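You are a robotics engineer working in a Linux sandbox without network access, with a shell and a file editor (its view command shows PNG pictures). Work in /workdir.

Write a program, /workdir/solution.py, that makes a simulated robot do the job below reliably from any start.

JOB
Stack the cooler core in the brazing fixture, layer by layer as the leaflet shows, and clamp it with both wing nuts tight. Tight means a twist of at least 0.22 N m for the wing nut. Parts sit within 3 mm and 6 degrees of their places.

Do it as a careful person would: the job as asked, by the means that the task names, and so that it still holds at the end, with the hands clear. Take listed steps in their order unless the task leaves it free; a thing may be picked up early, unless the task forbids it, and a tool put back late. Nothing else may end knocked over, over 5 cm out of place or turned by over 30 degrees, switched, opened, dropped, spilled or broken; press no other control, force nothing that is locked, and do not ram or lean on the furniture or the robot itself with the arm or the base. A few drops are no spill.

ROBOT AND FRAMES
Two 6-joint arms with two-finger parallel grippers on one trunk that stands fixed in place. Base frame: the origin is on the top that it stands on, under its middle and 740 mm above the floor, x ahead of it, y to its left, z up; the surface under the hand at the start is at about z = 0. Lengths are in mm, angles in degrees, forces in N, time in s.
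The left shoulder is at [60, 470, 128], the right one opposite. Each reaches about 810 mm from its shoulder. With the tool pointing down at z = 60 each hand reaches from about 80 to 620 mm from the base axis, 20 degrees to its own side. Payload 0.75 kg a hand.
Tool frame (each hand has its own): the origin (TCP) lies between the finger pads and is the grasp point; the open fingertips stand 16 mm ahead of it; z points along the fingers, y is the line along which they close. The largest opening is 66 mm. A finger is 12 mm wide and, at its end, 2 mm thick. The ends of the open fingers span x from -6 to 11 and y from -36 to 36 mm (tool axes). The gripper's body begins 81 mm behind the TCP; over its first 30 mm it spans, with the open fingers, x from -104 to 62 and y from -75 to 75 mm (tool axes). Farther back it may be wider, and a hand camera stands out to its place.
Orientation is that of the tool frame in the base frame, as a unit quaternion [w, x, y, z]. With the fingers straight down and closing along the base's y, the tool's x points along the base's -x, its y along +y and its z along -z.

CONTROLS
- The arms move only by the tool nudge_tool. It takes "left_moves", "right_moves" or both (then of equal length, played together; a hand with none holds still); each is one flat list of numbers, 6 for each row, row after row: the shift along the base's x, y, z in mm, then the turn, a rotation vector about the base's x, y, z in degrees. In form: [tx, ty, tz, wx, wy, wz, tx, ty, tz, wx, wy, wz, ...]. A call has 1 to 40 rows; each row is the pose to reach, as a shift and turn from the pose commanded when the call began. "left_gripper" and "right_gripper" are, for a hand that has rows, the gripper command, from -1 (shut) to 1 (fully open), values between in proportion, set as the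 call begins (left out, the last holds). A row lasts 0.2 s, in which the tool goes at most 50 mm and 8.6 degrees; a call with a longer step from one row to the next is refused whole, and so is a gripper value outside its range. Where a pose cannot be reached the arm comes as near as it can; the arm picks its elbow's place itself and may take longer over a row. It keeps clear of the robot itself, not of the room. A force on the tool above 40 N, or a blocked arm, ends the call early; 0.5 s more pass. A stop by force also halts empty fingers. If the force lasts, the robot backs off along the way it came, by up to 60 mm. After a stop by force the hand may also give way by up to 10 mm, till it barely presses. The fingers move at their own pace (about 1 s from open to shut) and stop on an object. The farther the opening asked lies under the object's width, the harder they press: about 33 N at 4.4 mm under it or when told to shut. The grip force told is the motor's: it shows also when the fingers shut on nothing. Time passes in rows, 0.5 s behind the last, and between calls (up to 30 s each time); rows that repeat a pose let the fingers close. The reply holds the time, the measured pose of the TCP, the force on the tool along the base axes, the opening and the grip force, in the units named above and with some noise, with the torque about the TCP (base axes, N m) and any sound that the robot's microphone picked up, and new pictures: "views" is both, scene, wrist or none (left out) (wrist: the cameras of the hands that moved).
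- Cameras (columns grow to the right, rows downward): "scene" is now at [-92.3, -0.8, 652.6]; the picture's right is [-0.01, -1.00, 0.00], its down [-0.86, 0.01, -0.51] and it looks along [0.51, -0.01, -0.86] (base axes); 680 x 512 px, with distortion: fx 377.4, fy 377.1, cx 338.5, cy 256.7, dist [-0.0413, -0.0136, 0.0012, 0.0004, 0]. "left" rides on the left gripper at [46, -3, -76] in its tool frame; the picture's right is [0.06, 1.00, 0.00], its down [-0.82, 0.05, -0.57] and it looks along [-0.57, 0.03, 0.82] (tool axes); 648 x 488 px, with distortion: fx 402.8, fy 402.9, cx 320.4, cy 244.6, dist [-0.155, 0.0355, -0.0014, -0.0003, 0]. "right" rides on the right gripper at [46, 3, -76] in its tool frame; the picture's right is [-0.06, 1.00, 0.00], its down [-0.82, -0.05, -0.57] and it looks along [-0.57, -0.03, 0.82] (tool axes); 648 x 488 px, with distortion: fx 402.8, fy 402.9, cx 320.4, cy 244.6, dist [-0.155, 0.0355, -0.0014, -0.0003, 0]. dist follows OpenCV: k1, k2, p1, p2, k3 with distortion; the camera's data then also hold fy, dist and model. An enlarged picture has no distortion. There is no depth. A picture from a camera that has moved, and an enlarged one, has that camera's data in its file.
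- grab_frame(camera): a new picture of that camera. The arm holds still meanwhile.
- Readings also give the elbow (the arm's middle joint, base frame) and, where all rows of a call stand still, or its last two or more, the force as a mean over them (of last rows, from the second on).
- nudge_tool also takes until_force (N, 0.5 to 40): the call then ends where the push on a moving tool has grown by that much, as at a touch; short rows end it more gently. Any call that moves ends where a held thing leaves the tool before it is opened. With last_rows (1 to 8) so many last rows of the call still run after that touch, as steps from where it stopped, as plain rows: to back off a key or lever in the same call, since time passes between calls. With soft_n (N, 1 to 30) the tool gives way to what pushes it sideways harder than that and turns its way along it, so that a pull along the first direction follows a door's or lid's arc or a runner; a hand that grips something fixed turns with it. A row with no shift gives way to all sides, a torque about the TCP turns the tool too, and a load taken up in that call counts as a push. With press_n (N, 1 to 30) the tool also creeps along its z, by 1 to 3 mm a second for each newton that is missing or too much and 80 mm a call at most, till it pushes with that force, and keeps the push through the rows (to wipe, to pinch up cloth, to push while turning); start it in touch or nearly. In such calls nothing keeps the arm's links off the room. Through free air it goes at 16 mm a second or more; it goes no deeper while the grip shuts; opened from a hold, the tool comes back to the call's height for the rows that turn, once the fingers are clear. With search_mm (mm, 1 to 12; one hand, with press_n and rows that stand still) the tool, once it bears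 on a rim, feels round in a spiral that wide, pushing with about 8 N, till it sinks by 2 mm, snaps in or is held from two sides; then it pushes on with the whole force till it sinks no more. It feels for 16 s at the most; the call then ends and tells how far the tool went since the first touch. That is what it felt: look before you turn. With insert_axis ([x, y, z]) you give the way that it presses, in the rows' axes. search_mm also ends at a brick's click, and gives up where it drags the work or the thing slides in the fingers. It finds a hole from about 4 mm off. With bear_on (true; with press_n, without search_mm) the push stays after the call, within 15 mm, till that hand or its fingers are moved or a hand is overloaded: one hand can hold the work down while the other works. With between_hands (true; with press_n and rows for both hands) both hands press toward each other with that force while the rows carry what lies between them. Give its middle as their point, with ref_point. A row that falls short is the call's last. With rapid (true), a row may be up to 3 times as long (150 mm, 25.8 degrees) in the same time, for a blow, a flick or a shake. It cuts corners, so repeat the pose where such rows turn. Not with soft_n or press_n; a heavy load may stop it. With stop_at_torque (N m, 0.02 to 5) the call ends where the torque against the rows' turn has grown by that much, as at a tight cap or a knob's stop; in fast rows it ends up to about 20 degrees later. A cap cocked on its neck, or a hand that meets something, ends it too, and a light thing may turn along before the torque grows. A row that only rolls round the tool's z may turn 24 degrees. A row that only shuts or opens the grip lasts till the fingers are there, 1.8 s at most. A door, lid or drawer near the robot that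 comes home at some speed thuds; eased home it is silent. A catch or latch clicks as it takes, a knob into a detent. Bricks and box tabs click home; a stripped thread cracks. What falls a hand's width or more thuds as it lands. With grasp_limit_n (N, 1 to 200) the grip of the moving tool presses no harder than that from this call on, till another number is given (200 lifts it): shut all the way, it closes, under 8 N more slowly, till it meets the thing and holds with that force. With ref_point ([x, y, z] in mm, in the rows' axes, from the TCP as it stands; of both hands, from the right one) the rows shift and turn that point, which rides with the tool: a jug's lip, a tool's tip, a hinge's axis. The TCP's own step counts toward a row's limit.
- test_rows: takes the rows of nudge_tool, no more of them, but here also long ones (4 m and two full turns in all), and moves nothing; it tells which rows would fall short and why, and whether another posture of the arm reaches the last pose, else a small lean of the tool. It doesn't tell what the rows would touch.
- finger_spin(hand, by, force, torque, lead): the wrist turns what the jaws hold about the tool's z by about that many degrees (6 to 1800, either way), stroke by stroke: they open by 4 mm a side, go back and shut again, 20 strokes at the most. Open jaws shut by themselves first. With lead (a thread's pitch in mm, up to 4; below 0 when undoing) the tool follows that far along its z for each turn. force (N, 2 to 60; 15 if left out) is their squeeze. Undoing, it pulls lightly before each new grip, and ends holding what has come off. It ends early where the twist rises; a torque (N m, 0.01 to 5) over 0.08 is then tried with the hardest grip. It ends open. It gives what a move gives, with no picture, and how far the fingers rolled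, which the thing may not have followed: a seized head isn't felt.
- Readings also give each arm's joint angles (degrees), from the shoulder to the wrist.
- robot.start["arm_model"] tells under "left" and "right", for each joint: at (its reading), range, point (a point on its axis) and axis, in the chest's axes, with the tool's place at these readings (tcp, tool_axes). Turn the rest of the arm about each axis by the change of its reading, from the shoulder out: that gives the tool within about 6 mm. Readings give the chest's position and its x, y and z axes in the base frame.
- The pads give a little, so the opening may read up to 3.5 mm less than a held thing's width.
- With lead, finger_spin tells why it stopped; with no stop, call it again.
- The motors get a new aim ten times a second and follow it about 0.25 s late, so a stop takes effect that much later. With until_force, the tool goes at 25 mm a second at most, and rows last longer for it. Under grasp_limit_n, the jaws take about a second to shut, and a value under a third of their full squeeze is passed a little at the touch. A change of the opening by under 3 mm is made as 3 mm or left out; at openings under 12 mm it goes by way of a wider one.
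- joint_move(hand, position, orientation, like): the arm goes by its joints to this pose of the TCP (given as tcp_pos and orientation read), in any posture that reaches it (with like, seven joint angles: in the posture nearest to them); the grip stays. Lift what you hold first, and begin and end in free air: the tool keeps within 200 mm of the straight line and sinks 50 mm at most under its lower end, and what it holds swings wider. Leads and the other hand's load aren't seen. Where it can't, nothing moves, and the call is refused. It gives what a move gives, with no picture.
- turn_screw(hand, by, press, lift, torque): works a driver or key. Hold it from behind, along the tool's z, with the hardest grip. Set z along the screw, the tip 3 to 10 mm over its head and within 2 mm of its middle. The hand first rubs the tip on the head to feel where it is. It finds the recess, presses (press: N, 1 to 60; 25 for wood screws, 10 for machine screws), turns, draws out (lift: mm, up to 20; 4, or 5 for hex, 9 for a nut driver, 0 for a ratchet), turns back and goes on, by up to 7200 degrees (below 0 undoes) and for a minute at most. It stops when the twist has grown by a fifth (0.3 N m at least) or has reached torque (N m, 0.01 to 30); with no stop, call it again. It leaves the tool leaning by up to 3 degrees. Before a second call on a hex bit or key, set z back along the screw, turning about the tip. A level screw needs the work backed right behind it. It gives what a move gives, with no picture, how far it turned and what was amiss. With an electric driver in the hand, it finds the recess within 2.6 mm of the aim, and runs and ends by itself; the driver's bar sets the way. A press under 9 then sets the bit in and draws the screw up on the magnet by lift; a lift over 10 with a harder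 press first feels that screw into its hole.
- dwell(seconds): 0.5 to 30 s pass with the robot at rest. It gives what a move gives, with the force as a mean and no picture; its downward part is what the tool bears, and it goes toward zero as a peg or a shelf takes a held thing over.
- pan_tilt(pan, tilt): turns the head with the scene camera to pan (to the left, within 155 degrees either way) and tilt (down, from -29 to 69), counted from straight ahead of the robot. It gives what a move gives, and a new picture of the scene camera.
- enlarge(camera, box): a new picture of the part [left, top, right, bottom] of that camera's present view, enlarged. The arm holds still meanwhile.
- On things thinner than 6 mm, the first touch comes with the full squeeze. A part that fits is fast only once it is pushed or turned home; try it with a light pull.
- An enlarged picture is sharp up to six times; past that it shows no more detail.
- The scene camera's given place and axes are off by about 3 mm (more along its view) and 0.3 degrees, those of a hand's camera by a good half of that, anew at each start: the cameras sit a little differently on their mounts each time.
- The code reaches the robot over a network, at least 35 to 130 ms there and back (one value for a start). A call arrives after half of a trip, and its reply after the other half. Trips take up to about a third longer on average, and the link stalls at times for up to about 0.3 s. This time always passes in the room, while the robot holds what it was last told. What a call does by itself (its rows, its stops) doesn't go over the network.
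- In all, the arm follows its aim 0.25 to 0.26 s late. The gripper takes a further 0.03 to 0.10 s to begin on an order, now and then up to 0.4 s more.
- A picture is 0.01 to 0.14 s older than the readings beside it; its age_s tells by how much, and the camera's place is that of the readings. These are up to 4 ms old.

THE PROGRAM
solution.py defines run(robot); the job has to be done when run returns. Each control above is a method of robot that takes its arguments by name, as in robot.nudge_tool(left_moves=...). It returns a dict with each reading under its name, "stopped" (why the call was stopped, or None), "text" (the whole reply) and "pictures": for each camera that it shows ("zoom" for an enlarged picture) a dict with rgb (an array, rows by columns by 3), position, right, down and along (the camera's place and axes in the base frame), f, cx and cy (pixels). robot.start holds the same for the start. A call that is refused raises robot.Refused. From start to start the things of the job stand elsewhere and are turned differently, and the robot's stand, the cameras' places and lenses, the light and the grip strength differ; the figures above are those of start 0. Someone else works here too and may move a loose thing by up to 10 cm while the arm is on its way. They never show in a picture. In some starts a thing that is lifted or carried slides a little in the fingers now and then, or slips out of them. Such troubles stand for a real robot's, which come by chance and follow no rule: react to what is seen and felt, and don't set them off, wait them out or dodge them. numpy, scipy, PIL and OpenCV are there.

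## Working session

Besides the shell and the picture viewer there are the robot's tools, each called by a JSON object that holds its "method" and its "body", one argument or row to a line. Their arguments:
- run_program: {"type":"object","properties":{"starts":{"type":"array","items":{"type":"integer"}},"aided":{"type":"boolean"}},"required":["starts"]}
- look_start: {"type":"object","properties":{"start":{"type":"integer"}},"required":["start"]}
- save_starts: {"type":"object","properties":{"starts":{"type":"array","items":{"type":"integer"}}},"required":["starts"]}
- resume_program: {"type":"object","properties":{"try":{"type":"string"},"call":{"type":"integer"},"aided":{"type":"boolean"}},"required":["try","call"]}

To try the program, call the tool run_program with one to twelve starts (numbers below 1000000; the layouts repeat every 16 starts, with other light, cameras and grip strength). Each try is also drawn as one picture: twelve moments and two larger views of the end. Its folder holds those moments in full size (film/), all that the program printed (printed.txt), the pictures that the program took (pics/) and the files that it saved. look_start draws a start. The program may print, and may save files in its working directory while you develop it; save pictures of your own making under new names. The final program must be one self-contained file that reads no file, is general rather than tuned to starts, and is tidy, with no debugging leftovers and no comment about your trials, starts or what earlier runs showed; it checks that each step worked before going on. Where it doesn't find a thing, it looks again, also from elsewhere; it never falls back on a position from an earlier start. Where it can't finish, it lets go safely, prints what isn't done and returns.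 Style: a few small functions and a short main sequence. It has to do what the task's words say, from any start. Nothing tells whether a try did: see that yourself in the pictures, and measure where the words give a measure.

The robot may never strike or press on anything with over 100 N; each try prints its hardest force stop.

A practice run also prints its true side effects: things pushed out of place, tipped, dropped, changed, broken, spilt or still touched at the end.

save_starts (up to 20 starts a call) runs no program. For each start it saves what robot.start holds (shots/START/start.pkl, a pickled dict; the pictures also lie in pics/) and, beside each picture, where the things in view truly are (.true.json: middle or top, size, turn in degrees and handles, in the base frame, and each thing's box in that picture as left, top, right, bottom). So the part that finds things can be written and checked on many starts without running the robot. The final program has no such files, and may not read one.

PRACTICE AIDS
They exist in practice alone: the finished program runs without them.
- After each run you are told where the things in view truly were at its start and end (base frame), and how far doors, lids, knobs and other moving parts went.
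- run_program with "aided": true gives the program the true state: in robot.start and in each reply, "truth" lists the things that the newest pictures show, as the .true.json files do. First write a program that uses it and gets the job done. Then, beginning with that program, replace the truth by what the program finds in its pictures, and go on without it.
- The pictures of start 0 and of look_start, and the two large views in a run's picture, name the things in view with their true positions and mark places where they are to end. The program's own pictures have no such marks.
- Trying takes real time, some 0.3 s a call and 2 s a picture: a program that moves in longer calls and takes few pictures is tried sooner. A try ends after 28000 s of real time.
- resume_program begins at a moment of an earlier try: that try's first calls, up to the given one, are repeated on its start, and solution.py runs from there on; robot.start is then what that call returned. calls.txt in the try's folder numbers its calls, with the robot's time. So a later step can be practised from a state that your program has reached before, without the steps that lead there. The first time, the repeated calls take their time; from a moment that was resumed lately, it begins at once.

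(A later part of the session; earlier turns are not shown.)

{"method": "run_program", "body": {
  "starts": [300,301,302,303,304,305,306,307,308,309,310,311]
}}

```text
start 300: the program ran to its end; ended at 2018 s after 963 calls; force stops 0; side effects: none; picture: runs/062_start300/film.png
truly, at the start (base frame, mm): thick side plate middle [491.0, -172.0, 15.0], turned -91.0 degrees; short bar middle [175.0, -158.0, 5.0], turned -7.0 degrees; short bar middle [126.0, 37.0, 5.0], turned 29.0 degrees; wide fin middle [318.0, 317.0, 5.0], turned 86.0 degrees; thin parting sheet middle [406.0, -170.0, 13.0], turned -91.0 degrees; long bar middle [509.0, 402.0, 5.0], turned 130.0 degrees; long bar middle [450.0, 218.0, 5.0], turned -85.0 degrees; narrow fin middle [397.0, 250.0, 5.0], turned -89.0 degrees; thin parting sheet middle [321.0, -168.0, 13.0], turned -91.0 degrees; short bar middle [570.0, 261.0, 5.0], turned -158.0 degrees; short bar middle [538.0, 133.0, 5.0], turned -120.0 degrees; wide fin middle [135.0, 275.0, 5.0], turned 80.0 degrees; thick side plate middle [236.0, -165.0, 15.0], turned -91.0 degrees; graphite block middle [463.0, 28.0, 5.0], turned 89.0 degrees; pressure bar middle [586.0, -17.0, 5.0], turned 102.0 degrees; wing nut middle [320.0, -303.0, 10.0], turned 37.0 degrees
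truly, at the end (base frame, mm): thick side plate middle [260.0, 70.0, 52.0], turned 90.0 degrees; wide fin middle [261.0, 69.0, 45.0], turned -90.0 degrees; thin parting sheet middle [260.0, 71.0, 39.0], turned 90.0 degrees; long bar middle [238.0, 70.0, 33.0], turned -90.0 degrees; thin parting sheet middle [261.0, 71.0, 28.0], turned 90.0 degrees; short bar middle [260.0, 145.0, 22.0], turned 90.0 degrees; short bar middle [259.0, 145.0, 45.0], turned -90.0 degrees; wide fin middle [261.0, 69.0, 22.0], turned -90.0 degrees; thick side plate middle [261.0, 71.0, 14.0], turned 90.0 degrees; graphite block middle [260.0, 70.0, 60.0], turned -90.0 degrees; pressure bar middle [260.0, 69.0, 70.0], turned -90.0 degrees; wing nut middle [260.0, 155.0, 85.0], turned -163.0 degrees; wing nut middle [260.0, -15.0, 85.0], turned 71.0 degrees; short threaded boss middle [245.0, 540.0, 12.0], turned 0.0 degrees; star knob middle [320.0, 540.0, 14.0], turned 0.0 degrees; foot plate middle [245.0, 622.0, 8.0], turned -90.0 degrees
Trouble: the short bar is not where it was.
The core is stacked and both wing nuts are tight.
calls 964 real 2080 s

start 301: the program ran to its end; ended at 1692 s after 894 calls; force stops 0; side effects: none; picture: runs/062_start301/film.png
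truly, at the start (base frame, mm): thick side plate middle [491.0, -207.0, 15.0], turned -84.0 degrees; short bar middle [556.0, -165.0, 5.0], turned -180.0 degrees; short bar middle [47.0, -151.0, 5.0], turned 20.0 degrees; wide fin middle [351.0, 287.0, 5.0], turned -80.0 degrees; thin parting sheet middle [406.0, -217.0, 13.0], turned -84.0 degrees; long bar middle [501.0, -38.0, 5.0], turned 42.0 degrees; long bar middle [163.0, 214.0, 5.0], turned 0.0 degrees; narrow fin middle [458.0, 313.0, 5.0], turned 89.0 degrees; thin parting sheet middle [322.0, -226.0, 13.0], turned -84.0 degrees; short bar middle [183.0, 115.0, 5.0], turned 9.0 degrees; short bar middle [220.0, 261.0, 5.0], turned 103.0 degrees; wide fin middle [150.0, 351.0, 5.0], turned 4.0 degrees; thick side plate middle [237.0, -236.0, 15.0], turned -84.0 degrees; graphite block middle [375.0, -15.0, 5.0], turned -85.0 degrees; pressure bar middle [434.0, 174.0, 5.0], turned 177.0 degrees; wing nut middle [374.0, -386.0, 10.0], turned -146.0 degrees
truly, at the end (base frame, mm): thick side plate middle [491.0, -207.0, 15.0], turned -84.0 degrees; short bar middle [556.0, -165.0, 5.0], turned -180.0 degrees; short bar middle [47.0, -151.0, 5.0], turned 20.0 degrees; wide fin middle [260.0, 69.0, 22.0], turned 90.0 degrees; thin parting sheet middle [259.0, 70.0, 45.0], turned 90.0 degrees; long bar middle [240.0, 71.0, 33.0], turned 91.0 degrees; long bar middle [283.0, 68.0, 33.0], turned -90.0 degrees; narrow fin middle [262.0, 70.0, 39.0], turned -89.0 degrees; thin parting sheet middle [261.0, 71.0, 28.0], turned 90.0 degrees; short bar middle [260.0, -6.0, 22.0], turned 90.0 degrees; short bar middle [259.0, 145.0, 22.0], turned -90.0 degrees; wide fin middle [150.0, 351.0, 5.0], turned 4.0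 degrees; thick side plate middle [261.0, 71.0, 15.0], turned 90.0 degrees; graphite block middle [375.0, -15.0, 5.0], turned -85.0 degrees; pressure bar middle [434.0, 174.0, 5.0], turned 177.0 degrees; wing nut middle [374.0, -386.0, 10.0], turned -146.0 degrees
Trouble: the thin sheet does not lie in its place.
Trouble: the thin sheet does not lie in its place.
Trouble: the thin sheet does not lie in its place.
Trouble: the thin sheet slipped out of the left hand.
Trouble: the thin sheet does not lie in its place.
Trouble: the thin sheet does not lie in its place.
Trouble: the thin sheet does not lie in its place.
Trouble: the thin sheet does not lie in its place.
Trouble: the thin sheet does not lie in its place.
Giving up. Not done: lay a thin sheet in layer 5; lay a short bar in layer 6; lay a wide fin in layer 6; lay a short bar in layer 6; lay a thick plate in layer 7; lay a graphite block in layer 8; lay a pressure bar in layer 9; put the right wing nut on; put the left wing nut on; run the right wing nut down; tighten the left wing nut; tighten the right wing nut; check the left wing nut again.
calls 895 real 1902 s

start 302: the program ran to its end; ended at 2005 s after 947 calls; force stops 0; side effects: none; picture: runs/062_start302/film.png
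truly, at the start (base frame, mm): thick side plate middle [396.0, -228.0, 15.0], turned -93.0 degrees; short bar middle [328.0, -391.0, 5.0], turned -34.0 degrees; short bar middle [483.0, -202.0, 5.0], turned 57.0 degrees; wide fin middle [332.0, 305.0, 5.0], turned -90.0 degrees; thin parting sheet middle [311.0, -223.0, 13.0], turned -93.0 degrees; long bar middle [573.0, 386.0, 5.0], turned -137.0 degrees; long bar middle [547.0, 96.0, 5.0], turned 101.0 degrees; narrow fin middle [415.0, 333.0, 5.0], turned -78.0 degrees; thin parting sheet middle [226.0, -219.0, 13.0], turned -93.0 degrees; short bar middle [352.0, 175.0, 5.0], turned -111.0 degrees; short bar middle [431.0, 143.0, 5.0], turned -81.0 degrees; wide fin middle [197.0, 330.0, 5.0], turned -2.0 degrees; thick side plate middle [141.0, -214.0, 15.0], turned -93.0 degrees; graphite block middle [388.0, 31.0, 5.0], turned 89.0 degrees; pressure bar middle [494.0, 82.0, 5.0], turned -88.0 degrees; wing nut middle [467.0, -306.0, 10.0], turned -64.0 degrees
truly, at the end (base frame, mm): thick side plate middle [260.0, 70.0, 52.0], turned 90.0 degrees; short bar middle [259.0, 146.0, 45.0], turned -90.0 degrees; wide fin middle [261.0, 69.0, 45.0], turned 90.0 degrees; thin parting sheet middle [260.0, 70.0, 39.0], turned 90.0 degrees; long bar middle [237.0, 70.0, 33.0], turned -90.0 degrees; thin parting sheet middle [260.0, 71.0, 28.0], turned 90.0 degrees; short bar middle [260.0, 144.0, 22.0], turned -90.0 degrees; wide fin middle [261.0, 69.0, 22.0], turned -90.0 degrees; thick side plate middle [259.0, 71.0, 14.0], turned 90.0 degrees; graphite block middle [259.0, 70.0, 60.0], turned -90.0 degrees; pressure bar middle [260.0, 70.0, 70.0], turned -90.0 degrees; wing nut middle [260.0, -15.0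, 85.0], turned -109.0 degrees; wing nut middle [260.0, 155.0, 85.0], turned 9.0 degrees; short threaded boss middle [245.0, 540.0, 12.0], turned 0.0 degrees; star knob middle [320.0, 540.0, 14.0], turned 0.0 degrees; foot plate middle [245.0, 622.0, 8.0], turned -90.0 degrees
The core is stacked and both wing nuts are tight.
calls 948 real 2077 s

start 303: the program ran to its end; ended at 1972 s after 992 calls; force stops 0; side effects: none; picture: runs/062_start303/film.png
truly, at the start (base frame, mm): thick side plate middle [519.0, -190.0, 15.0], turned -94.0 degrees; short bar middle [361.0, -51.0, 5.0], turned 115.0 degrees; short bar middle [281.0, -290.0, 5.0], turned 108.0 degrees; wide fin middle [315.0, 344.0, 5.0], turned -82.0 degrees; thin parting sheet middle [434.0, -184.0, 13.0], turned -94.0 degrees; long bar middle [571.0, 311.0, 5.0], turned -79.0 degrees; long bar middle [505.0, 340.0, 5.0], turned 83.0 degrees; narrow fin middle [415.0, 262.0, 5.0], turned -88.0 degrees; thin parting sheet middle [349.0, -179.0, 13.0], turned -94.0 degrees; short bar middle [502.0, -13.0, 5.0], turned -110.0 degrees; short bar middle [429.0, -60.0, 5.0], turned 58.0 degrees; wide fin middle [128.0, 288.0, 5.0], turned 70.0 degrees; thick side plate middle [264.0, -173.0, 15.0], turned -94.0 degrees; graphite block middle [423.0, 62.0, 5.0], turned -91.0 degrees; pressure bar middle [587.0, 100.0, 5.0], turned -96.0 degrees; wing nut middle [479.0, -307.0, 10.0], turned 94.0 degrees
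truly, at the end (base frame, mm): thick side plate middle [259.0, 70.0, 52.0], turned 90.0 degrees; short bar middle [259.0, 143.0, 22.0], turned 90.0 degrees; wide fin middle [261.0, 69.0, 45.0], turned 90.0 degrees; thin parting sheet middle [261.0, 69.0, 39.0], turned 90.0 degrees; long bar middle [238.0, 70.0, 33.0], turned 90.0 degrees; narrow fin middle [261.0, 69.0, 33.0], turned 90.0 degrees; thin parting sheet middle [261.0, 70.0, 28.0], turned 90.0 degrees; short bar middle [260.0, 145.0, 45.0], turned -90.0 degrees; wide fin middle [259.0, 69.0, 22.0], turned -90.0 degrees; thick side plate middle [260.0, 71.0, 15.0], turned 90.0 degrees; graphite block middle [259.0, 71.0, 60.0], turned 90.0 degrees; pressure bar middle [260.0, 69.0, 73.0], turned -90.0 degrees; wing nut middle [260.0, -15.0, 88.0], turned 63.0 degrees; wing nut middle [260.0, 155.0, 88.0], turned -46.0 degrees; short threaded boss middle [245.0, 540.0, 12.0], turned 0.0 degrees; star knob middle [320.0, 540.0, 14.0], turned 0.0 degrees
Trouble: the long bar is not where it was.
Trouble: a wing nut is stuck above the pressure bar.
The core is stacked and both wing nuts are tight.
calls 993 real 2025 s

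start 304: the program ran to its end; ended at 2090 s after 1007 calls; force stops 0; side effects: none; picture: runs/062_start304/film.png
truly, at the start (base frame, mm): thick side plate middle [502.0, -165.0, 15.0], turned -90.0 degrees; short bar middle [570.0, -140.0, 5.0], turned 46.0 degrees; short bar middle [128.0, -176.0, 5.0], turned -37.0 degrees; wide fin middle [321.0, 310.0, 5.0], turned -93.0 degrees; thin parting sheet middle [417.0, -165.0, 13.0], turned -90.0 degrees; long bar middle [513.0, 241.0, 5.0], turned -87.0 degrees; long bar middle [474.0, 468.0, 5.0], turned 2.0 degrees; narrow fin middle [423.0, 344.0, 5.0], turned -109.0 degrees; thin parting sheet middle [332.0, -165.0, 13.0], turned -90.0 degrees; short bar middle [260.0, 240.0, 5.0], turned 16.0 degrees; short bar middle [414.0, 182.0, 5.0], turned -53.0 degrees; wide fin middle [119.0, 282.0, 5.0], turned -96.0 degrees; thick side plate middle [247.0, -165.0, 15.0], turned -90.0 degrees; graphite block middle [404.0, 48.0, 5.0], turned -90.0 degrees; pressure bar middle [499.0, 44.0, 5.0], turned -80.0 degrees; wing nut middle [387.0, -440.0, 10.0], turned 47.0 degrees
truly, at the end (base frame, mm): thick side plate middle [260.0, 71.0, 52.0], turned 90.0 degrees; short bar middle [260.0, 146.0, 45.0], turned 90.0 degrees; wide fin middle [261.0, 69.0, 45.0], turned 90.0 degrees; thin parting sheet middle [260.0, 70.0, 39.0], turned 90.0 degrees; long bar middle [283.0, 70.0, 33.0], turned -90.0 degrees; long bar middle [239.0, 69.0, 33.0], turned -90.0 degrees; narrow fin middle [262.0, 70.0, 33.0], turned 90.0 degrees; thin parting sheet middle [260.0, 70.0, 28.0], turned 90.0 degrees; short bar middle [260.0, 145.0, 22.0], turned 90.0 degrees; wide fin middle [260.0,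 70.0, 22.0], turned 90.0 degrees; thick side plate middle [260.0, 69.0, 14.0], turned 90.0 degrees; graphite block middle [260.0, 70.0, 60.0], turned 90.0 degrees; pressure bar middle [260.0, 69.0, 70.0], turned 90.0 degrees; wing nut middle [260.0, 155.0, 85.0], turned -103.0 degrees; wing nut middle [260.0, -15.0, 85.0], turned 12.0 degrees; short threaded boss middle [245.0, 540.0, 12.0], turned 0.0 degrees
Trouble: the long bar is not where it was.
The core is stacked and both wing nuts are tight.
calls 1008 real 2159 s

start 305: the program ran to its end; ended at 2281 s after 1077 calls; force stops 0; side effects: none; picture: runs/062_start305/film.png
truly, at the start (base frame, mm): thick side plate middle [452.0, -215.0, 15.0], turned -90.0 degrees; short bar middle [378.0, -417.0, 5.0], turned 61.0 degrees; short bar middle [297.0, -396.0, 5.0], turned -128.0 degrees; wide fin middle [288.0, 302.0, 5.0], turned -83.0 degrees; thin parting sheet middle [367.0, -215.0, 13.0], turned -90.0 degrees; long bar middle [519.0, 333.0, 5.0], turned -152.0 degrees; long bar middle [438.0, 163.0, 5.0], turned -90.0 degrees; narrow fin middle [378.0, 288.0, 5.0], turned -94.0 degrees; thin parting sheet middle [282.0, -215.0, 13.0], turned -90.0 degrees; short bar middle [477.0, -94.0, 5.0], turned 65.0 degrees; short bar middle [400.0, -62.0, 5.0], turned 101.0 degrees; wide fin middle [145.0, 271.0, 5.0], turned -171.0 degrees; thick side plate middle [197.0, -215.0, 15.0], turned -90.0 degrees; graphite block middle [359.0, 52.0, 5.0], turned -80.0 degrees; pressure bar middle [505.0, 88.0, 5.0], turned 110.0 degrees; wing nut middle [431.0, -340.0, 10.0], turned 50.0 degrees
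truly, at the end (base frame, mm): thick side plate middle [210.0, 21.0, 52.0], turned 90.0 degrees; short bar middle [210.0, 96.0, 45.0], turned 90.0 degrees; wide fin middle [210.0, 19.0, 45.0], turned 90.0 degrees; thin parting sheet middle [210.0, 20.0, 28.0], turned 90.0 degrees; long bar middle [188.0, 20.0, 33.0], turned 90.0 degrees; thin parting sheet middle [209.0, 20.0, 39.0], turned 90.0 degrees; short bar middle [210.0, 95.0, 22.0], turned 90.0 degrees; wide fin middle [211.0, 19.0, 22.0], turned 90.0 degrees; thick side plate middle [210.0, 20.0, 14.0], turned 90.0 degrees; graphite block middle [211.0, 19.0, 60.0], turned 90.0 degrees; pressure bar middle [210.0, 21.0, 70.0], turned -90.0 degrees; wing nut middle [210.0, -65.0, 85.0], turned -97.0 degrees; wing nut middle [210.0, 105.0, 85.0], turned 15.0 degrees; star knob middle [270.0, 490.0, 14.0], turned 0.0 degrees; short threaded boss middle [195.0, 490.0, 12.0], turned 0.0 degrees; foot plate middle [195.0, 572.0, 8.0], turned -90.0 degrees
Trouble: the wing nut does not show between the fingers.
Trouble: the wing nut does not sit on its stud.
The core is stacked and both wing nuts are tight.
calls 1078 real 2421 s

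start 306: the program ran to its end; ended at 1962 s after 991 calls; force stops 0; side effects: none; picture: runs/062_start306/film.png
truly, at the start (base frame, mm): thick side plate middle [504.0, -233.0, 15.0], turned -85.0 degrees; short bar middle [78.0, -349.0, 5.0], turned -14.0 degrees; short bar middle [286.0, -401.0, 5.0], turned 139.0 degrees; wide fin middle [323.0, 276.0, 5.0], turned 95.0 degrees; thin parting sheet middle [420.0, -241.0, 13.0], turned -85.0 degrees; long bar middle [592.0, 223.0, 5.0], turned -108.0 degrees; long bar middle [181.0, 284.0, 5.0], turned -125.0 degrees; narrow fin middle [440.0, 222.0, 5.0], turned -87.0 degrees; thin parting sheet middle [335.0, -249.0, 13.0], turned -85.0 degrees; short bar middle [339.0, 13.0, 5.0], turned 19.0 degrees; short bar middle [555.0, 58.0, 5.0], turned 111.0 degrees; wide fin middle [93.0, 117.0, 5.0], turned 9.0 degrees; thick side plate middle [250.0, -256.0, 15.0], turned -85.0 degrees; graphite block middle [436.0, -19.0, 5.0], turned -62.0 degrees; pressure bar middle [111.0, -77.0, 5.0], turned 91.0 degrees; wing nut middle [454.0, -361.0, 10.0], turned -150.0 degrees
truly, at the end (base frame, mm): thick side plate middle [260.0, -30.0, 52.0], turned 89.0 degrees; short bar middle [260.0, 45.0, 22.0], turned -90.0 degrees; wide fin middle [259.0, -31.0, 45.0], turned -90.0 degrees; thin parting sheet middle [260.0, -29.0, 39.0], turned 90.0 degrees; long bar middle [237.0, -29.0, 33.0], turned -90.0 degrees; long bar middle [283.0, -30.0, 33.0], turned -90.0 degrees; narrow fin middle [261.0, -31.0, 33.0], turned 90.0 degrees; thin parting sheet middle [261.0, -29.0, 28.0], turned 90.0 degrees; short bar middle [260.0, 45.0, 45.0], turned 89.0 degrees; wide fin middle [261.0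, -31.0, 22.0], turned -90.0 degrees; thick side plate middle [259.0, -30.0, 14.0], turned 90.0 degrees; graphite block middle [260.0, -30.0, 60.0], turned -90.0 degrees; pressure bar middle [260.0, -30.0, 70.0], turned -90.0 degrees; wing nut middle [260.0, -115.0, 85.0], turned 14.0 degrees; wing nut middle [260.0, 55.0, 85.0], turned -109.0 degrees; foot plate middle [245.0, 522.0, 8.0], turned -90.0 degrees
Trouble: the short bar is not where it was.
The core is stacked and both wing nuts are tight.
calls 992 real 2104 s

start 307: the program ran to its end; ended at 2012 s after 953 calls; force stops 0; side effects: none; picture: runs/062_start307/film.png
truly, at the start (base frame, mm): thick side plate middle [535.0, -147.0, 15.0], turned -82.0 degrees; short bar middle [478.0, -330.0, 5.0], turned -129.0 degrees; short bar middle [281.0, -352.0, 5.0], turned -155.0 degrees; wide fin middle [423.0, 132.0, 5.0], turned -98.0 degrees; thin parting sheet middle [451.0, -159.0, 13.0], turned -82.0 degrees; long bar middle [493.0, 300.0, 5.0], turned 95.0 degrees; long bar middle [460.0, 305.0, 5.0], turned -90.0 degrees; narrow fin middle [352.0, 362.0, 5.0], turned 35.0 degrees; thin parting sheet middle [367.0, -172.0, 13.0], turned -82.0 degrees; short bar middle [183.0, -302.0, 5.0], turned -87.0 degrees; short bar middle [381.0, -21.0, 5.0], turned -84.0 degrees; wide fin middle [106.0, 304.0, 5.0], turned 134.0 degrees; thick side plate middle [283.0, -185.0, 15.0], turned -82.0 degrees; graphite block middle [555.0, 159.0, 5.0], turned 88.0 degrees; pressure bar middle [496.0, 70.0, 5.0], turned -90.0 degrees; wing nut middle [361.0, -308.0, 10.0], turned -4.0 degrees
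truly, at the end (base frame, mm): thick side plate middle [260.0, 69.0, 52.0], turned -90.0 degrees; short bar middle [261.0, 145.0, 45.0], turned 89.0 degrees; wide fin middle [261.0, 68.0, 22.0], turned 90.0 degrees; thin parting sheet middle [260.0, 69.0, 39.0], turned 90.0 degrees; long bar middle [239.0, 70.0, 33.0], turned -90.0 degrees; long bar middle [283.0, 71.0, 33.0], turned 90.0 degrees; narrow fin middle [262.0, 69.0, 33.0], turned -90.0 degrees; thin parting sheet middle [259.0, 71.0, 28.0], turned 90.0 degrees; short bar middle [261.0, 145.0, 22.0], turned -90.0 degrees; wide fin middle [261.0, 69.0, 45.0], turned 90.0 degrees; thick side plate middle [260.0, 69.0, 14.0], turned 90.0 degrees; graphite block middle [260.0, 70.0, 60.0], turned 90.0 degrees; pressure bar middle [260.0, 70.0, 70.0], turned -90.0 degrees; wing nut middle [260.0, -15.0, 85.0], turned -111.0 degrees; wing nut middle [260.0, 155.0, 85.0], turned -105.0 degrees; short threaded boss middle [245.0, 540.0, 12.0], turned 0.0 degrees
The core is stacked and both wing nuts are tight.
calls 954 real 2055 s

start 308: the program ran to its end; ended at 2604 s after 1285 calls; force stops 0; side effects: none; picture: runs/062_start308/film.png
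truly, at the start (base frame, mm): thick side plate middle [395.0, -172.0, 15.0], turned -94.0 degrees; short bar middle [371.0, -355.0, 5.0], turned -47.0 degrees; short bar middle [320.0, -293.0, 5.0], turned -81.0 degrees; wide fin middle [224.0, 379.0, 5.0], turned -101.0 degrees; thin parting sheet middle [311.0, -165.0, 13.0], turned -94.0 degrees; long bar middle [607.0, 332.0, 5.0], turned -151.0 degrees; long bar middle [410.0, 204.0, 5.0], turned -2.0 degrees; narrow fin middle [406.0, 346.0, 5.0], turned 91.0 degrees; thin parting sheet middle [226.0, -159.0, 13.0], turned -94.0 degrees; short bar middle [477.0, 335.0, 5.0], turned 47.0 degrees; short bar middle [119.0, -6.0, 5.0], turned -58.0 degrees; wide fin middle [152.0, 233.0, 5.0], turned -177.0 degrees; thick side plate middle [141.0, -152.0, 15.0], turned -94.0 degrees; graphite block middle [390.0, 79.0, 5.0], turned -111.0 degrees; pressure bar middle [490.0, 39.0, 5.0], turned -87.0 degrees; wing nut middle [460.0, -324.0, 10.0], turned -68.0 degrees
truly, at the end (base frame, mm): thick side plate middle [261.0, 69.0, 52.0], turned 90.0 degrees; short bar middle [261.0, 145.0, 45.0], turned 90.0 degrees; wide fin middle [261.0, 69.0, 45.0], turned 90.0 degrees; thin parting sheet middle [260.0, 69.0, 39.0], turned 90.0 degrees; long bar middle [238.0, 70.0, 33.0], turned 90.0 degrees; thin parting sheet middle [260.0, 69.0, 28.0], turned 90.0 degrees; short bar middle [261.0, 145.0, 22.0], turned 90.0 degrees; wide fin middle [261.0, 69.0, 22.0], turned 90.0 degrees; thick side plate middle [261.0, 70.0, 14.0], turned 90.0 degrees; graphite block middle [259.0, 70.0, 60.0], turned 90.0 degrees; pressure bar middle [261.0, 71.0, 70.0], turned 90.0 degrees; wing nut middle [260.0, 155.0, 85.0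], turned -167.0 degrees; wing nut middle [260.0, -15.0, 85.0], turned -156.0 degrees; short threaded boss middle [245.0, 540.0, 12.0], turned 0.0 degrees; star knob middle [320.0, 540.0, 14.0], turned 0.0 degrees; foot plate middle [245.0, 622.0, 8.0], turned -90.0 degrees
Trouble: the long bar is not where it was.
Trouble: the long bar does not come to rest over its place.
Trouble: the long bar slipped out of the left hand.
Trouble: the long bar slipped out of the left hand.
Trouble: the wing nut does not show between the fingers.
The core is stacked and both wing nuts are tight.
calls 1286 real 2592 s

start 309: the program ran to its end; ended at 1925 s after 991 calls; force stops 0; side effects: none; picture: runs/062_start309/film.png
truly, at the start (base frame, mm): thick side plate middle [564.0, -285.0, 15.0], turned -95.0 degrees; short bar middle [321.0, -383.0, 5.0], turned 76.0 degrees; short bar middle [79.0, -344.0, 5.0], turned -161.0 degrees; wide fin middle [311.0, 142.0, 5.0], turned -170.0 degrees; thin parting sheet middle [479.0, -278.0, 13.0], turned -95.0 degrees; long bar middle [572.0, 230.0, 5.0], turned -116.0 degrees; long bar middle [455.0, 229.0, 5.0], turned -106.0 degrees; narrow fin middle [380.0, 284.0, 5.0], turned -78.0 degrees; thin parting sheet middle [395.0, -270.0, 13.0], turned -95.0 degrees; short bar middle [106.0, 118.0, 5.0], turned 52.0 degrees; short bar middle [156.0, -85.0, 5.0], turned 54.0 degrees; wide fin middle [133.0, 301.0, 5.0], turned 18.0 degrees; thick side plate middle [310.0, -263.0, 15.0], turned -95.0 degrees; graphite block middle [389.0, -29.0, 5.0], turned -85.0 degrees; pressure bar middle [507.0, -60.0, 5.0], turned -97.0 degrees; wing nut middle [224.0, -350.0, 10.0], turned -117.0 degrees
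truly, at the end (base frame, mm): thick side plate middle [260.0, -29.0, 52.0], turned -90.0 degrees; short bar middle [261.0, 45.0, 45.0], turned 90.0 degrees; wide fin middle [260.0, -31.0, 22.0], turned 90.0 degrees; thin parting sheet middle [260.0, -30.0, 39.0], turned 90.0 degrees; long bar middle [283.0, -31.0, 33.0], turned -90.0 degrees; long bar middle [238.0, -30.0, 33.0], turned 90.0 degrees; narrow fin middle [261.0, -30.0, 33.0], turned 90.0 degrees; thin parting sheet middle [260.0, -30.0, 28.0], turned 90.0 degrees; short bar middle [260.0, 46.0, 22.0], turned -90.0 degrees; wide fin middle [260.0, -31.0, 45.0], turned 90.0 degrees; thick side plate middle [259.0, -30.0, 14.0], turned 90.0 degrees; graphite block middle [260.0, -29.0, 60.0], turned 90.0 degrees; pressure bar middle [260.0, -29.0, 70.0], turned -90.0 degrees; wing nut middle [260.0, 55.0, 85.0], turned -109.0 degrees; wing nut middle [260.0, -115.0, 85.0], turned -165.0 degrees; foot plate middle [245.0, 522.0, 8.0], turned -90.0 degrees
The core is stacked and both wing nuts are tight.
calls 992 real 2021 s

start 310: the program ran to its end; ended at 2164 s after 1753 calls; force stops 0; side effects: none; picture: runs/062_start310/film.png
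truly, at the start (base frame, mm): thick side plate middle [510.0, -206.0, 15.0], turned -92.0 degrees; short bar middle [523.0, 34.0, 5.0], turned -99.0 degrees; short bar middle [458.0, 39.0, 5.0], turned -176.0 degrees; wide fin middle [310.0, 337.0, 5.0], turned -78.0 degrees; thin parting sheet middle [425.0, -203.0, 13.0], turned -92.0 degrees; long bar middle [460.0, 278.0, 5.0], turned -87.0 degrees; long bar middle [550.0, 178.0, 5.0], turned 85.0 degrees; narrow fin middle [397.0, 341.0, 5.0], turned -87.0 degrees; thin parting sheet middle [340.0, -200.0, 13.0], turned -92.0 degrees; short bar middle [163.0, 253.0, 5.0], turned 60.0 degrees; short bar middle [169.0, 68.0, 5.0], turned 9.0 degrees; wide fin middle [205.0, 420.0, 5.0], turned 72.0 degrees; thick side plate middle [255.0, -197.0, 15.0], turned -92.0 degrees; graphite block middle [417.0, 121.0, 5.0], turned 2.0 degrees; pressure bar middle [604.0, 197.0, 5.0], turned 92.0 degrees; wing nut middle [248.0, -330.0, 10.0], turned -178.0 degrees
truly, at the end (base frame, mm): thick side plate middle [259.0, 67.0, 52.0], turned 90.0 degrees; short bar middle [261.0, 143.0, 45.0], turned 90.0 degrees; wide fin middle [260.0, 67.0, 22.0], turned 90.0 degrees; thin parting sheet middle [260.0, 67.0, 39.0], turned 90.0 degrees; long bar middle [238.0, 68.0, 33.0], turned -90.0 degrees; thin parting sheet middle [260.0, 68.0, 28.0], turned 90.0 degrees; short bar middle [261.0, 143.0, 22.0], turned -90.0 degrees; wide fin middle [260.0, 67.0, 45.0], turned 90.0 degrees; thick side plate middle [259.0, 67.0, 14.0], turned 90.0 degrees; graphite block middle [260.0, 68.0, 60.0], turned -90.0 degrees; pressure bar middle [260.0, 68.0, 70.0], turned -90.0 degrees; wing nut middle [260.0, -17.0, 85.0], turned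 9.0 degrees; wing nut middle [260.0, 153.0, 85.0], turned 11.0 degrees; short threaded boss middle [245.0, 540.0, 12.0], turned 0.0 degrees; star knob middle [320.0, 540.0, 14.0], turned 0.0 degrees; foot plate middle [245.0, 622.0, 8.0], turned -90.0 degrees
Trouble: the short bar is caught on something.
The core is stacked and both wing nuts are tight.
calls 1754 real 2429 s

start 311: the program ran to its end; ended at 2037 s after 975 calls; force stops 0; side effects: none; picture: runs/062_start311/film.png
truly, at the start (base frame, mm): thick side plate middle [436.0, -130.0, 15.0], turned -83.0 degrees; short bar middle [284.0, -291.0, 5.0], turned 142.0 degrees; short bar middle [323.0, -364.0, 5.0], turned -121.0 degrees; wide fin middle [322.0, 294.0, 5.0], turned -98.0 degrees; thin parting sheet middle [352.0, -139.0, 13.0], turned -83.0 degrees; long bar middle [529.0, 326.0, 5.0], turned 120.0 degrees; long bar middle [446.0, 318.0, 5.0], turned 92.0 degrees; narrow fin middle [400.0, 296.0, 5.0], turned -88.0 degrees; thin parting sheet middle [268.0, -149.0, 13.0], turned -83.0 degrees; short bar middle [429.0, -2.0, 5.0], turned 88.0 degrees; short bar middle [547.0, 211.0, 5.0], turned 2.0 degrees; wide fin middle [160.0, 264.0, 5.0], turned -3.0 degrees; thick side plate middle [183.0, -159.0, 15.0], turned -83.0 degrees; graphite block middle [377.0, 108.0, 5.0], turned -103.0 degrees; pressure bar middle [487.0, 91.0, 5.0], turned -89.0 degrees; wing nut middle [559.0, -355.0, 10.0], turned 47.0 degrees
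truly, at the end (base frame, mm): thick side plate middle [261.0, 71.0, 52.0], turned 90.0 degrees; wide fin middle [261.0, 69.0, 45.0], turned 90.0 degrees; thin parting sheet middle [260.0, 71.0, 39.0], turned 90.0 degrees; long bar middle [283.0, 71.0, 33.0], turned -90.0 degrees; long bar middle [238.0, 69.0, 33.0], turned -90.0 degrees; thin parting sheet middle [260.0, 69.0, 28.0], turned 90.0 degrees; short bar middle [260.0, 145.0, 45.0], turned 90.0 degrees; short bar middle [261.0, 146.0, 22.0], turned -90.0 degrees; wide fin middle [261.0, 69.0, 22.0], turned 90.0 degrees; thick side plate middle [260.0, 70.0, 14.0], turned 90.0 degrees; graphite block middle [260.0, 69.0, 60.0], turned 90.0 degrees; pressure bar middle [260.0, 71.0, 70.0], turned -90.0 degrees; wing nut middle [260.0, 155.0, 85.0], turned 77.0 degrees; wing nut middle [260.0, -15.0, 85.0], turned 71.0 degrees; short threaded boss middle [245.0, 540.0, 12.0], turned 0.0 degrees; star knob middle [320.0, 540.0, 14.0], turned 0.0 degrees
Trouble: the thick plate slipped out of the right hand.
Trouble: the wing nut slipped out of the right hand.
The core is stacked and both wing nuts are tight.
calls 976 real 2127 s
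```

```bash
cd /workdir/runs; echo 301; awk '/== long bar/{p=1} p' 062_start301/trace.txt | cut -c1-150 | head -75
```

```text
301
== long bar @302 t539
 take left long bar [162.  217.1   0. ] yaw -0 hold [0.  0.  4.5] lean 0 cost 0.0  to [280.7  72.6  32.2] @302 t539
  fit 67 @305 take_bearings q 0.96/390 s 0.89 x [ 0.1 -0.2 -0.1  0.1  0.1  0. ]
  lower z34 [ 0.6 -0.7  1.  -0.  -0.   0.2] @306
  fit 68 @307 look_at/hand long bar q 1.00/102 s 0.92 x [ 0.8  0.2 -0.  -0.  -0.   0. ]
  top 10.0
  lower z4 [-0.3  0.8 -0.7  0.   0.1 -0.1] @309
  trim z4 [-0.3  0.8 -0.7  0.   0.1 -0.1] @309
 took gap 9.2 force 19.9 @310 t554
  fit 69 @316 check_grip/hand long bar q 0.99/108 s 0.93 x [-0.4 -0.   0.4 -0.  -0.2  0.4]
  trim z102 [-0.3 -0.2 -0.2 -0.3  0.1 -0. ] @319
  fit 70 @320 check_grip/hand long bar q 0.99/108 s 0.86 x [-0.5 -0.   0.1  0.  -0.1 -0. ]
  fit 71 @321 check_aim/head long bar q 0.98/114 s 0.98 x [ 0.6  0.1  0.2  0.2  0.7 -0. ]
  trim z101 [ 0.2 -0.4  0.2  0.3 -0.2 -0.1] @322
  lower z32 [-1.2  0.6  0.7  0.1  0.1 -0.1] @323
  trim z32 [ 0.1 -0.2  0.7 -0.1 -0.4 -0. ] @324
  fit 72 @334 stack_part/head long bar q 0.99/194 s 0.92 x [ 0.3 -1.   0.  -0.2  0.2 -0.4]
== narrow fin @334 t595
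 take left narrow fin [458.  316.6   0. ] yaw 90 hold [0. 0. 3.] lean 0 cost 0.0  to [251.7  72.5  32.2] @334 t595
  fit 73 @337 take_bearings q 0.00/0 s 0.00 x [0. 0. 0. 0. 0. 0.]
  lower z33 [ 0.9 -0.8  2.2 -0.2 -0.3  0.1] @338
  fin 74 @339 look_at/hand narrow fin True [1.3 0.3 0.  0.  0.  0. ]
  top 10.0
  lower z3 [ 0.6 -0.2 -0.1  0.  -0.1  0.2] @341
  trim z3 [ 0.6 -0.2 -0.1  0.  -0.1  0.2] @341
 took gap 32.0 force 11.0 @342 t611
  trim z101 [-0.7  0.3  1.1  0.3  0.4 -0. ] @353
  fin 75 @354 check_aim/head narrow fin True [-0.3  0.6  0.   0.   0.   0. ]
  trim z101 [ 0.1 -0.2  1.1  0.1  0.1 -0.1] @355
  lower z32 [ 0.4 -0.7 -0.7 -0.1  0.1  0.1] @356
  fin 76 @366 stack_part/head narrow fin True [0.3 0.3 0.  0.  0.  0. ]
== long bar @366 t658
  lower z54 [-1.7 -0.9 -0.5  0.   0.1 -0.3] @369
  lower z34 [-1.6 -1.  -0.4  0.1  0.1 -0.2] @370
  lower z34 [-2.7 -1.5  0.2  0.  -0.1 -0.4] @371
  lower z34 [-2.2 -3.   1.1 -0.3 -0.1 -0.2] @372
  lower z36 [ 0.1 -1.7  1.3 -0.1 -0.1 -0.2] @373
 take right long bar [501.3 -34.1   0. ] yaw 42 hold [-10.    0.    5.4] lean 10 cost 1.8  to [238.   72.5  32.2] @376 t686
  fit 77 @382 take_bearings q 0.78/167 s 0.60 x [-0.9  0.7  0.1 -0.  -0.1 -0. ]
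  lower z35 [-0.1  0.1  1.9  0.1 -0.1  0.1] @383
  fit 78 @384 look_at/hand long bar q 0.95/104 s 0.87 x [-1.4  1.8  0.4 -0.  -0.   0.1]
  top 10.4
  lower z6 [-2.3 -0.9 -3.  -0.3  0.3  0.1] @387
  trim z6 [ 0.  -0.1  0.7 -0.2 -0.2  0.2] @390
 took gap 9.2 force 20.0 @391 t716
  fit 79 @396 check_grip/hand long bar q 0.99/110 s 0.85 x [-0.2 -0.2  0.1  0.   0.   0.5]
  trim z104 [-0.2  0.4  0.5  0.1 -0.2  0.1] @401
  fit 80 @402 check_grip/hand long bar q 0.97/110 s 0.87 x [ 0.   0.1 -0.7  0.  -0.4 -0. ]
  fit 81 @403 check_aim/head long bar q 0.99/117 s 0.93 x [-0.1  0.2 -0.3 -0.1 -0.5 -0. ]
  trim z105 [-0.2 -0.3  1.  -0.3  0.2  0.1] @404
  lower z50 [-0.4  0.1  0.1  0.   0.1  0.2] @405
  trim z50 [-0.4  0.1  0.1  0.   0.1  0.2] @405
  lower z47 [ 0.8  1.   0.   0.4 -0.   0.2] @406
  lower z39 [-1.5 -0.9 -1.9 -0.2  0.1  0.3] @408
  trim z39 [-0.4 -0.8 -1.8 -0.  -0.5 -0. ] @411
  fit 82 @422 stack_part/head long bar q 0.99/185 s 0.99 x [ 0.2  1.3 -0.  -0.2  0.1 -0.8]
== thin sheet @422 t770
 take right thin sheet [ 407.  -212.8   12. ] yaw 97 hold [ 0.   0.  -6.6] lean 5 cost 0.3  to [259.2  72.6  49.2] @422 t770
  fit 83 @425 take_bearings q 0.87/658 s 0.83 x [-0.1  0.4 -0.4 -0.  -0.1  0. ]
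  lower z35 [-0.1  0.5  1.9  0.2 -0.2  0.1] @426
  fit 84 @427 look_at/hand thin sheet q 1.00/131 s 0.99 x [-0.1  0.4 -0.2  0.  -0.  -0.1]
  top 13.3
  lower z5 [-0.2 -0.8 -0.7 -0.1  0.2  0. ] @429
  trim z5 [-0.2 -0.8 -0.7 -0.1  0.2  0. ] @429
 took gap 53.0 force 20.3 @430 t785
  fit 85 @437 check_grip/hand thin sheet q 1.00/148 s 0.99 x [ 0.5  0.1  0.2 -0.2 -0.1 -0. ]
  trim z98 [ 0.1 -0.2  1.4 -0.1 -0.6 -0.2] @441
  fit 86 @442 check_grip/hand thin sheet q 1.00/148 s 0.98 x [ 0.3  0.  -0.  -0.1  0.1 -0. ]
  fit 87 @443 check_aim/head thin sheet q 0.81/142 s 0.56 x [ 0.2 -0.1 -0.2 -0.  -0.1  0.1]
  trim z98 [ 0.3 -0.2  0.9 -0.2 -0.5 -0.2] @443
  lower z39 [-1.1  0.6  2.9  0.3 -0.1  0.3] @446
  fit 88 @457 stack_part/head thin sheet q 1.00/217 s 1.00 x [-0.8 -0.2  6.  11.1 -0.7  0.2]
TROUBLE @457 t835 Trouble: the thin sheet does not lie in its place.
  hunt thin sheet [255.3  74.   50.3] ypr [ 89.2   1.7 -36.6] @459 t835
  hunt thin sheet [258.6  74.1  45.4] ypr [ 90.8   1.1 -14.5] @466 t856
```

```bash
cd /workdir/runs; echo 303; awk '/== pressure bar/{p=1} p' 062_start303/trace.txt | grep -v "fit .*\(take_bearings\|look_at\|check_\)" | cut -c1-150 | head -130
```

```text
303
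== pressure bar @659 t1247
 take left pressure bar [594.  105.7   0. ] yaw -96 hold [-35.    0.    4.7] lean 11 cost 16.8 SLIDE to [452.6 247.1   0. ] @659 t1247
  lower z35 [-0.8 -0.6  1.5  0.   0.1 -0.1] @663
  top 10.3
  lower z5 [-0.1 -0.1  0.5  0.1  0.  -0.1] @666
  trim z6 [-0.1 -0.1  0.   0.1  0.  -0.1] @666
 took gap 27.8 force 33.3 @669 t1277
 take left pressure bar [457.4 243.7   0. ] yaw -96 hold [0.  0.  1.5] lean 0 cost 0.0  to [265.5  74.7  68.9] @674 t1285
  lower z32 [ 2.2 -2.   1.3 -0.1 -0.2  0. ] @677
  top 9.9
  lower z1 [ 0.6 -0.3  1.4 -0.1 -0.3  0.1] @680
  trim z3 [ 0.6 -0.3 -0.  -0.1 -0.3  0.1] @680
 took gap 27.8 force 32.6 @681 t1296
  trim z101 [-0.  -0.3  1.2  0.4  0.3  0. ] @690
  trim z101 [-0.3  0.2  0.5  0.2  0.4  0. ] @692
  lower z68 [ 0.7 -1.1  3.3 -0.6 -0.3  0. ] @697
  lower z68 [ 0.8  0.5  3.3 -0.2 -0.3  0.1] @700
  lower z68 [-0.8 -1.1  3.2 -0.3 -0.2  0. ] @703
  lower z68 [ 0.8 -2.5  3.3 -0.8 -0.4  0. ] @706
  lower z68 [ 1.7 -1.1  3.  -0.6 -0.4  0.1] @709
  lower z68 [ 0.5 -1.1  3.  -0.4 -0.2  0.1] @712
  fit 139 @722 stack_part/head pressure bar q 0.98/291 s 0.97 x [ 0.8  0.2  2.2 -1.2 -0.1 -0. ]
  nut False z 77.9
== nut @725 t1366
 take right wing nut [ 486.5 -302.     0. ] yaw -174 hold [0. 0. 4.] lean 0 cost 0.0  to [265.7 -10.   93.3] @725 t1366
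  lower z34 [ 0.8  0.1  0.8  0.1 -0.1  0.2] @730
  top 20.1
  lower z4 [ 1.4  0.6  0.4  0.1 -0.3 -0.1] @733
  trim z4 [-0.3  0.1 -0.2 -0.1  0.2 -0. ] @734
 took gap 39.0 force 10.0 @735 t1390
  trim z103 [-0.   0.5  1.  -0.   0.1  0. ] @743
  trim z103 [ 0.4  0.3  0.7 -0.2 -0.  -0.1] @746
  lower z87 [-0.3  0.2  0.1  0.1  0.1 -0.1] @749
  trim z87 [-0.3  0.2  0.1  0.1  0.1 -0.1] @749
  fit 146 @760 locate_nut/head wing nut q 0.98/124 s 0.96 x [ 0.7  0.2  3.5 -0.   0.  -0. ]
  nut True z 81.3
  nut False z 77.9
== nut @763 t1435
 take right wing nut [ 484.  -403.9    0. ] yaw 112 hold [0. 0. 4.] lean 0 cost 4.0  to [160.   0.   0.] @763 t1435
  lower z34 [-1.2 -0.6 -1.   0.1  0.2  0.1] @767
  top 19.9
  lower z4 [-0.9 -0.1  1.8  0.1  0.1  0. ] @770
  trim z6 [-0.9 -0.1 -0.   0.1  0.1  0. ] @770
 took gap 39.0 force 9.6 @771 t1456
  lower z36 [ 1.1 -0.9  0.6 -0.1 -0.   0.2] @777
  lower z6 [ 0.1 -0.4  0.1  0.1  0.1  0.1] @778
 take left wing nut [160.4  -0.4   0. ] yaw 0 hold [0. 0. 4.] lean 0 cost 0.0  to [265.3 159.5  93.3] @783 t1483
  lower z34 [-0.2 -0.5  0.5  0.  -0.1 -0. ] @790
  top 20.1
  lower z4 [ 0.3 -0.7  0.5 -0.  -0.   0.2] @793
  trim z5 [ 0.3 -0.7 -0.  -0.  -0.   0.2] @793
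 took gap 38.7 force 10.0 @794 t1510
  trim z103 [ 0.1 -0.5  0.4 -0.1  0.3 -0.1] @801
  trim z102 [0.3 0.1 0.8 0.3 0.4 0. ] @803
  lower z85 [-0.1  0.7 -0.4 -0.1 -0.  -0.1] @806
  trim z85 [-0.1  0.7 -0.4 -0.1 -0.  -0.1] @806
  fit 157 @817 locate_nut/head wing nut q 0.64/116 s 0.58 x [ 0.3  0.5  3.7 -0.   0.  16.3]
  fit 158 @817 locate_nut/head wing nut q 0.98/118 s 0.97 x [0.6 0.3 3.6 0.  0.  0.5]
  nut True z 81.5
== tighten @817 t1546
  fit 159 @820 locate_nut/head wing nut q 0.62/123 s 0.60 x [ 0.5  0.4  3.5 -0.   0.  15. ]
  fit 160 @820 locate_nut/head wing nut q 0.94/124 s 0.88 x [0.7 0.2 3.5 0.  0.  0.1]
  nut True z 81.4
  lower z110 [-0.8 -0.6 -0.7 -0.1  0.  -0.1] @823
  lower z80 [-0.9 -1.1 -0.9 -0.   0.1 -0.1] @824
  fit 161 @825 locate_nut/hand wing nut q 0.93/142 s 0.87 x [-0.6  0.1  0.9  0.   0.   0.2]
  fit 162 @825 locate_nut/hand wing nut q 0.89/142 s 0.86 x [ -0.4   0.4   0.9   0.   -0.  -29. ]
  fit 163 @825 locate_nut/hand wing nut q 0.90/122 s 0.89 x [ 0.5  0.2  0.9 -0.  -0.  28.9]
  nut True z 82.3
  trim z80 [-0.2 -0.  -0.3  0.2 -0.2 -0.2] @827
  spin 149/150 Tz 0.09 gap 18.9 [265.6 -10.5  94.6] @828
  trim z80 [-0.2  0.3 -0.3  0.4 -0.1 -0.1] @829
  spin 149/150 Tz 0.07 gap 18.2 [265.3 -10.5  94.4] @831
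  trim z80 [-0.1 -0.1 -0.4  0.3 -0.2  0.2] @832
  spin 149/150 Tz 0.04 gap 18.6 [265.3 -10.7  94.7] @834
  trim z80 [-0.5 -0.6  0.9  0.3 -0.2  0. ] @835
  spin 149/150 Tz 0.07 gap 18.6 [264.9 -11.3  96.5] @837
  trim z80 [ 0.2  1.   1.6  0.6 -0.4  0.2] @838
  spin 150/150 Tz 0.04 gap 18.6 [265.7 -10.   96.8] @840
  trim z80 [-0.6  1.2  1.   0.8 -0.2  0.6] @841
  spin 149/150 Tz 0.05 gap 17.9 [265.  -10.9  96.3] @843
  trim z80 [ 0.4  0.5  1.   0.7 -0.4  0.2] @844
  spin 149/150 Tz 0.05 gap 18.6 [265.1 -10.9  96.4] @846
  trim z80 [-0.1 -0.1  1.3  0.6 -0.2  0.2] @847
  @848 nudge_tool stopped: stopped in row 11 (right hand): the torque grew by the amount asked; the commanded pose is now the measured one stopped in 
  spin 11/150 Tz 0.03 gap 18.6 [266.2  -9.4  97.9] @848
  spin 18/19 Tz 0.26 gap 19.8 [266.6  -9.9  98. ] @849
  spin 25/26 Tz 0.31 gap 19.8 [266.8 -10.2  98.1] @850
  spin -18/-20 Tz 0.03 gap 54.1 [267.1 -11.   96.5] @851
  fit 164 @852 locate_nut/hand wing nut q 0.90/138 s 0.80 x [-0.6 -0.5 -3.7  0.  -0.  -0.2]
  fit 165 @852 locate_nut/hand wing nut q 0.79/138 s 0.75 x [ -0.7  -0.2  -3.5   0.    0.  -28.6]
  fit 166 @852 locate_nut/hand wing nut q 0.83/118 s 0.81 x [ 0.3  0.7 -3.8 -0.   0.  28.9]
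  nut True z 78.6
== tighten @855 t1663
  fit 167 @861 locate_nut/head wing nut q 0.61/116 s 0.58 x [ 0.3  0.5  3.7 -0.   0.  15.7]
  fit 168 @861 locate_nut/head wing nut q 0.99/118 s 0.97 x [ 0.6  0.3  3.7 -0.   0.   0.5]
  nut True z 81.5
  lower z110 [-0.1  1.  -0.8  0.4  0.2  0.1] @864
  lower z80 [0.3 0.1 1.5 0.3 0.  0.1] @865
  fit 169 @866 locate_nut/hand wing nut q 0.86/126 s 0.82 x [ 0.1  0.5  1.6 -0.  -0.   0.8]
  fit 170 @866 locate_nut/hand wing nut q 0.84/146 s 0.81 x [  0.3   0.3   1.4  -0.   -0.  -29.2]
  fit 171 @866 locate_nut/hand wing nut q 0.86/146 s 0.83 x [ 0.1 -0.4  1.4  0.  -0.  29.8]
  nut True z 83.1
  trim z80 [-0.2  0.6  1.2  0.6  0.1 -0.1] @869
  spin 150/150 Tz 0.08 gap 18.6 [264.6 159.8  95.8] @870
  trim z80 [-1.1 -0.9  0.4 -0.1  0.3 -0.3] @872
  spin 149/150 Tz 0.03 gap 19.2 [266.2 159.3  96.1] @874
  trim z80 [-0.  -0.5  0.6 -0.3  0.1 -0.4] @876
  spin 149/150 Tz 0.03 gap 18.6 [265.4 159.9  96.1] @878
  trim z80 [-0.1  0.1  1.  -0.3  0.2 -0.2] @880
  spin 149/150 Tz 0.05 gap 18.9 [265.  159.9  96.6] @882
  trim z80 [-0.9 -1.   1.  -0.7  0.2 -0.1] @884
  spin 149/150 Tz 0.07 gap 18.6 [265.3 160.   95.9] @886
  trim z80 [-0.5 -0.1  0.7 -0.7  0.1 -0.4] @888
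  spin 149/150 Tz 0.02 gap 19.8 [265.2 159.6  95.6] @890
  trim z80 [ 0.7 -1.1  0.3 -1.  -0.4 -0.3] @892
  spin 149/150 Tz 0.07 gap 20.5 [264.6 160.1  95.6] @894
  trim z80 [-0.5 -0.4 -0.4 -1.  -0.6  0. ] @896
  @897 nudge_tool stopped: stopped in row 10 (left hand): the torque grew by the amount asked; the commanded pose is now the measured one stopped in r
  spin -3/150 Tz 0.02 gap 18.2 [265.4 159.   95.9] @897
  spin 4/5 Tz 0.22 gap 19.2 [265.2 158.2  96.1] @898
  spin 12/12 Tz 0.27 gap 19.2 [265.  158.2  96.1] @899
  spin 19/20 Tz 0.39 gap 19.2 [264.8 158.3  96.1] @900
  spin 27/27 Tz 0.36 gap 19.2 [264.8 158.3  96.1] @901
  spin -16/-18 Tz -0.03 gap 54.4 [265.1 158.5  95.8] @902
  fit 172 @903 locate_nut/hand wing nut q 0.84/143 s 0.69 x [-0.1 -0.1 -3.3  0.  -0.  -1.5]
  nut True z 79.7
TROUBLE @903 t1802 Trouble: a wing nut is stuck above the pressure bar.
survey @918 t1816 missing []
== tighten @918 t1816
```

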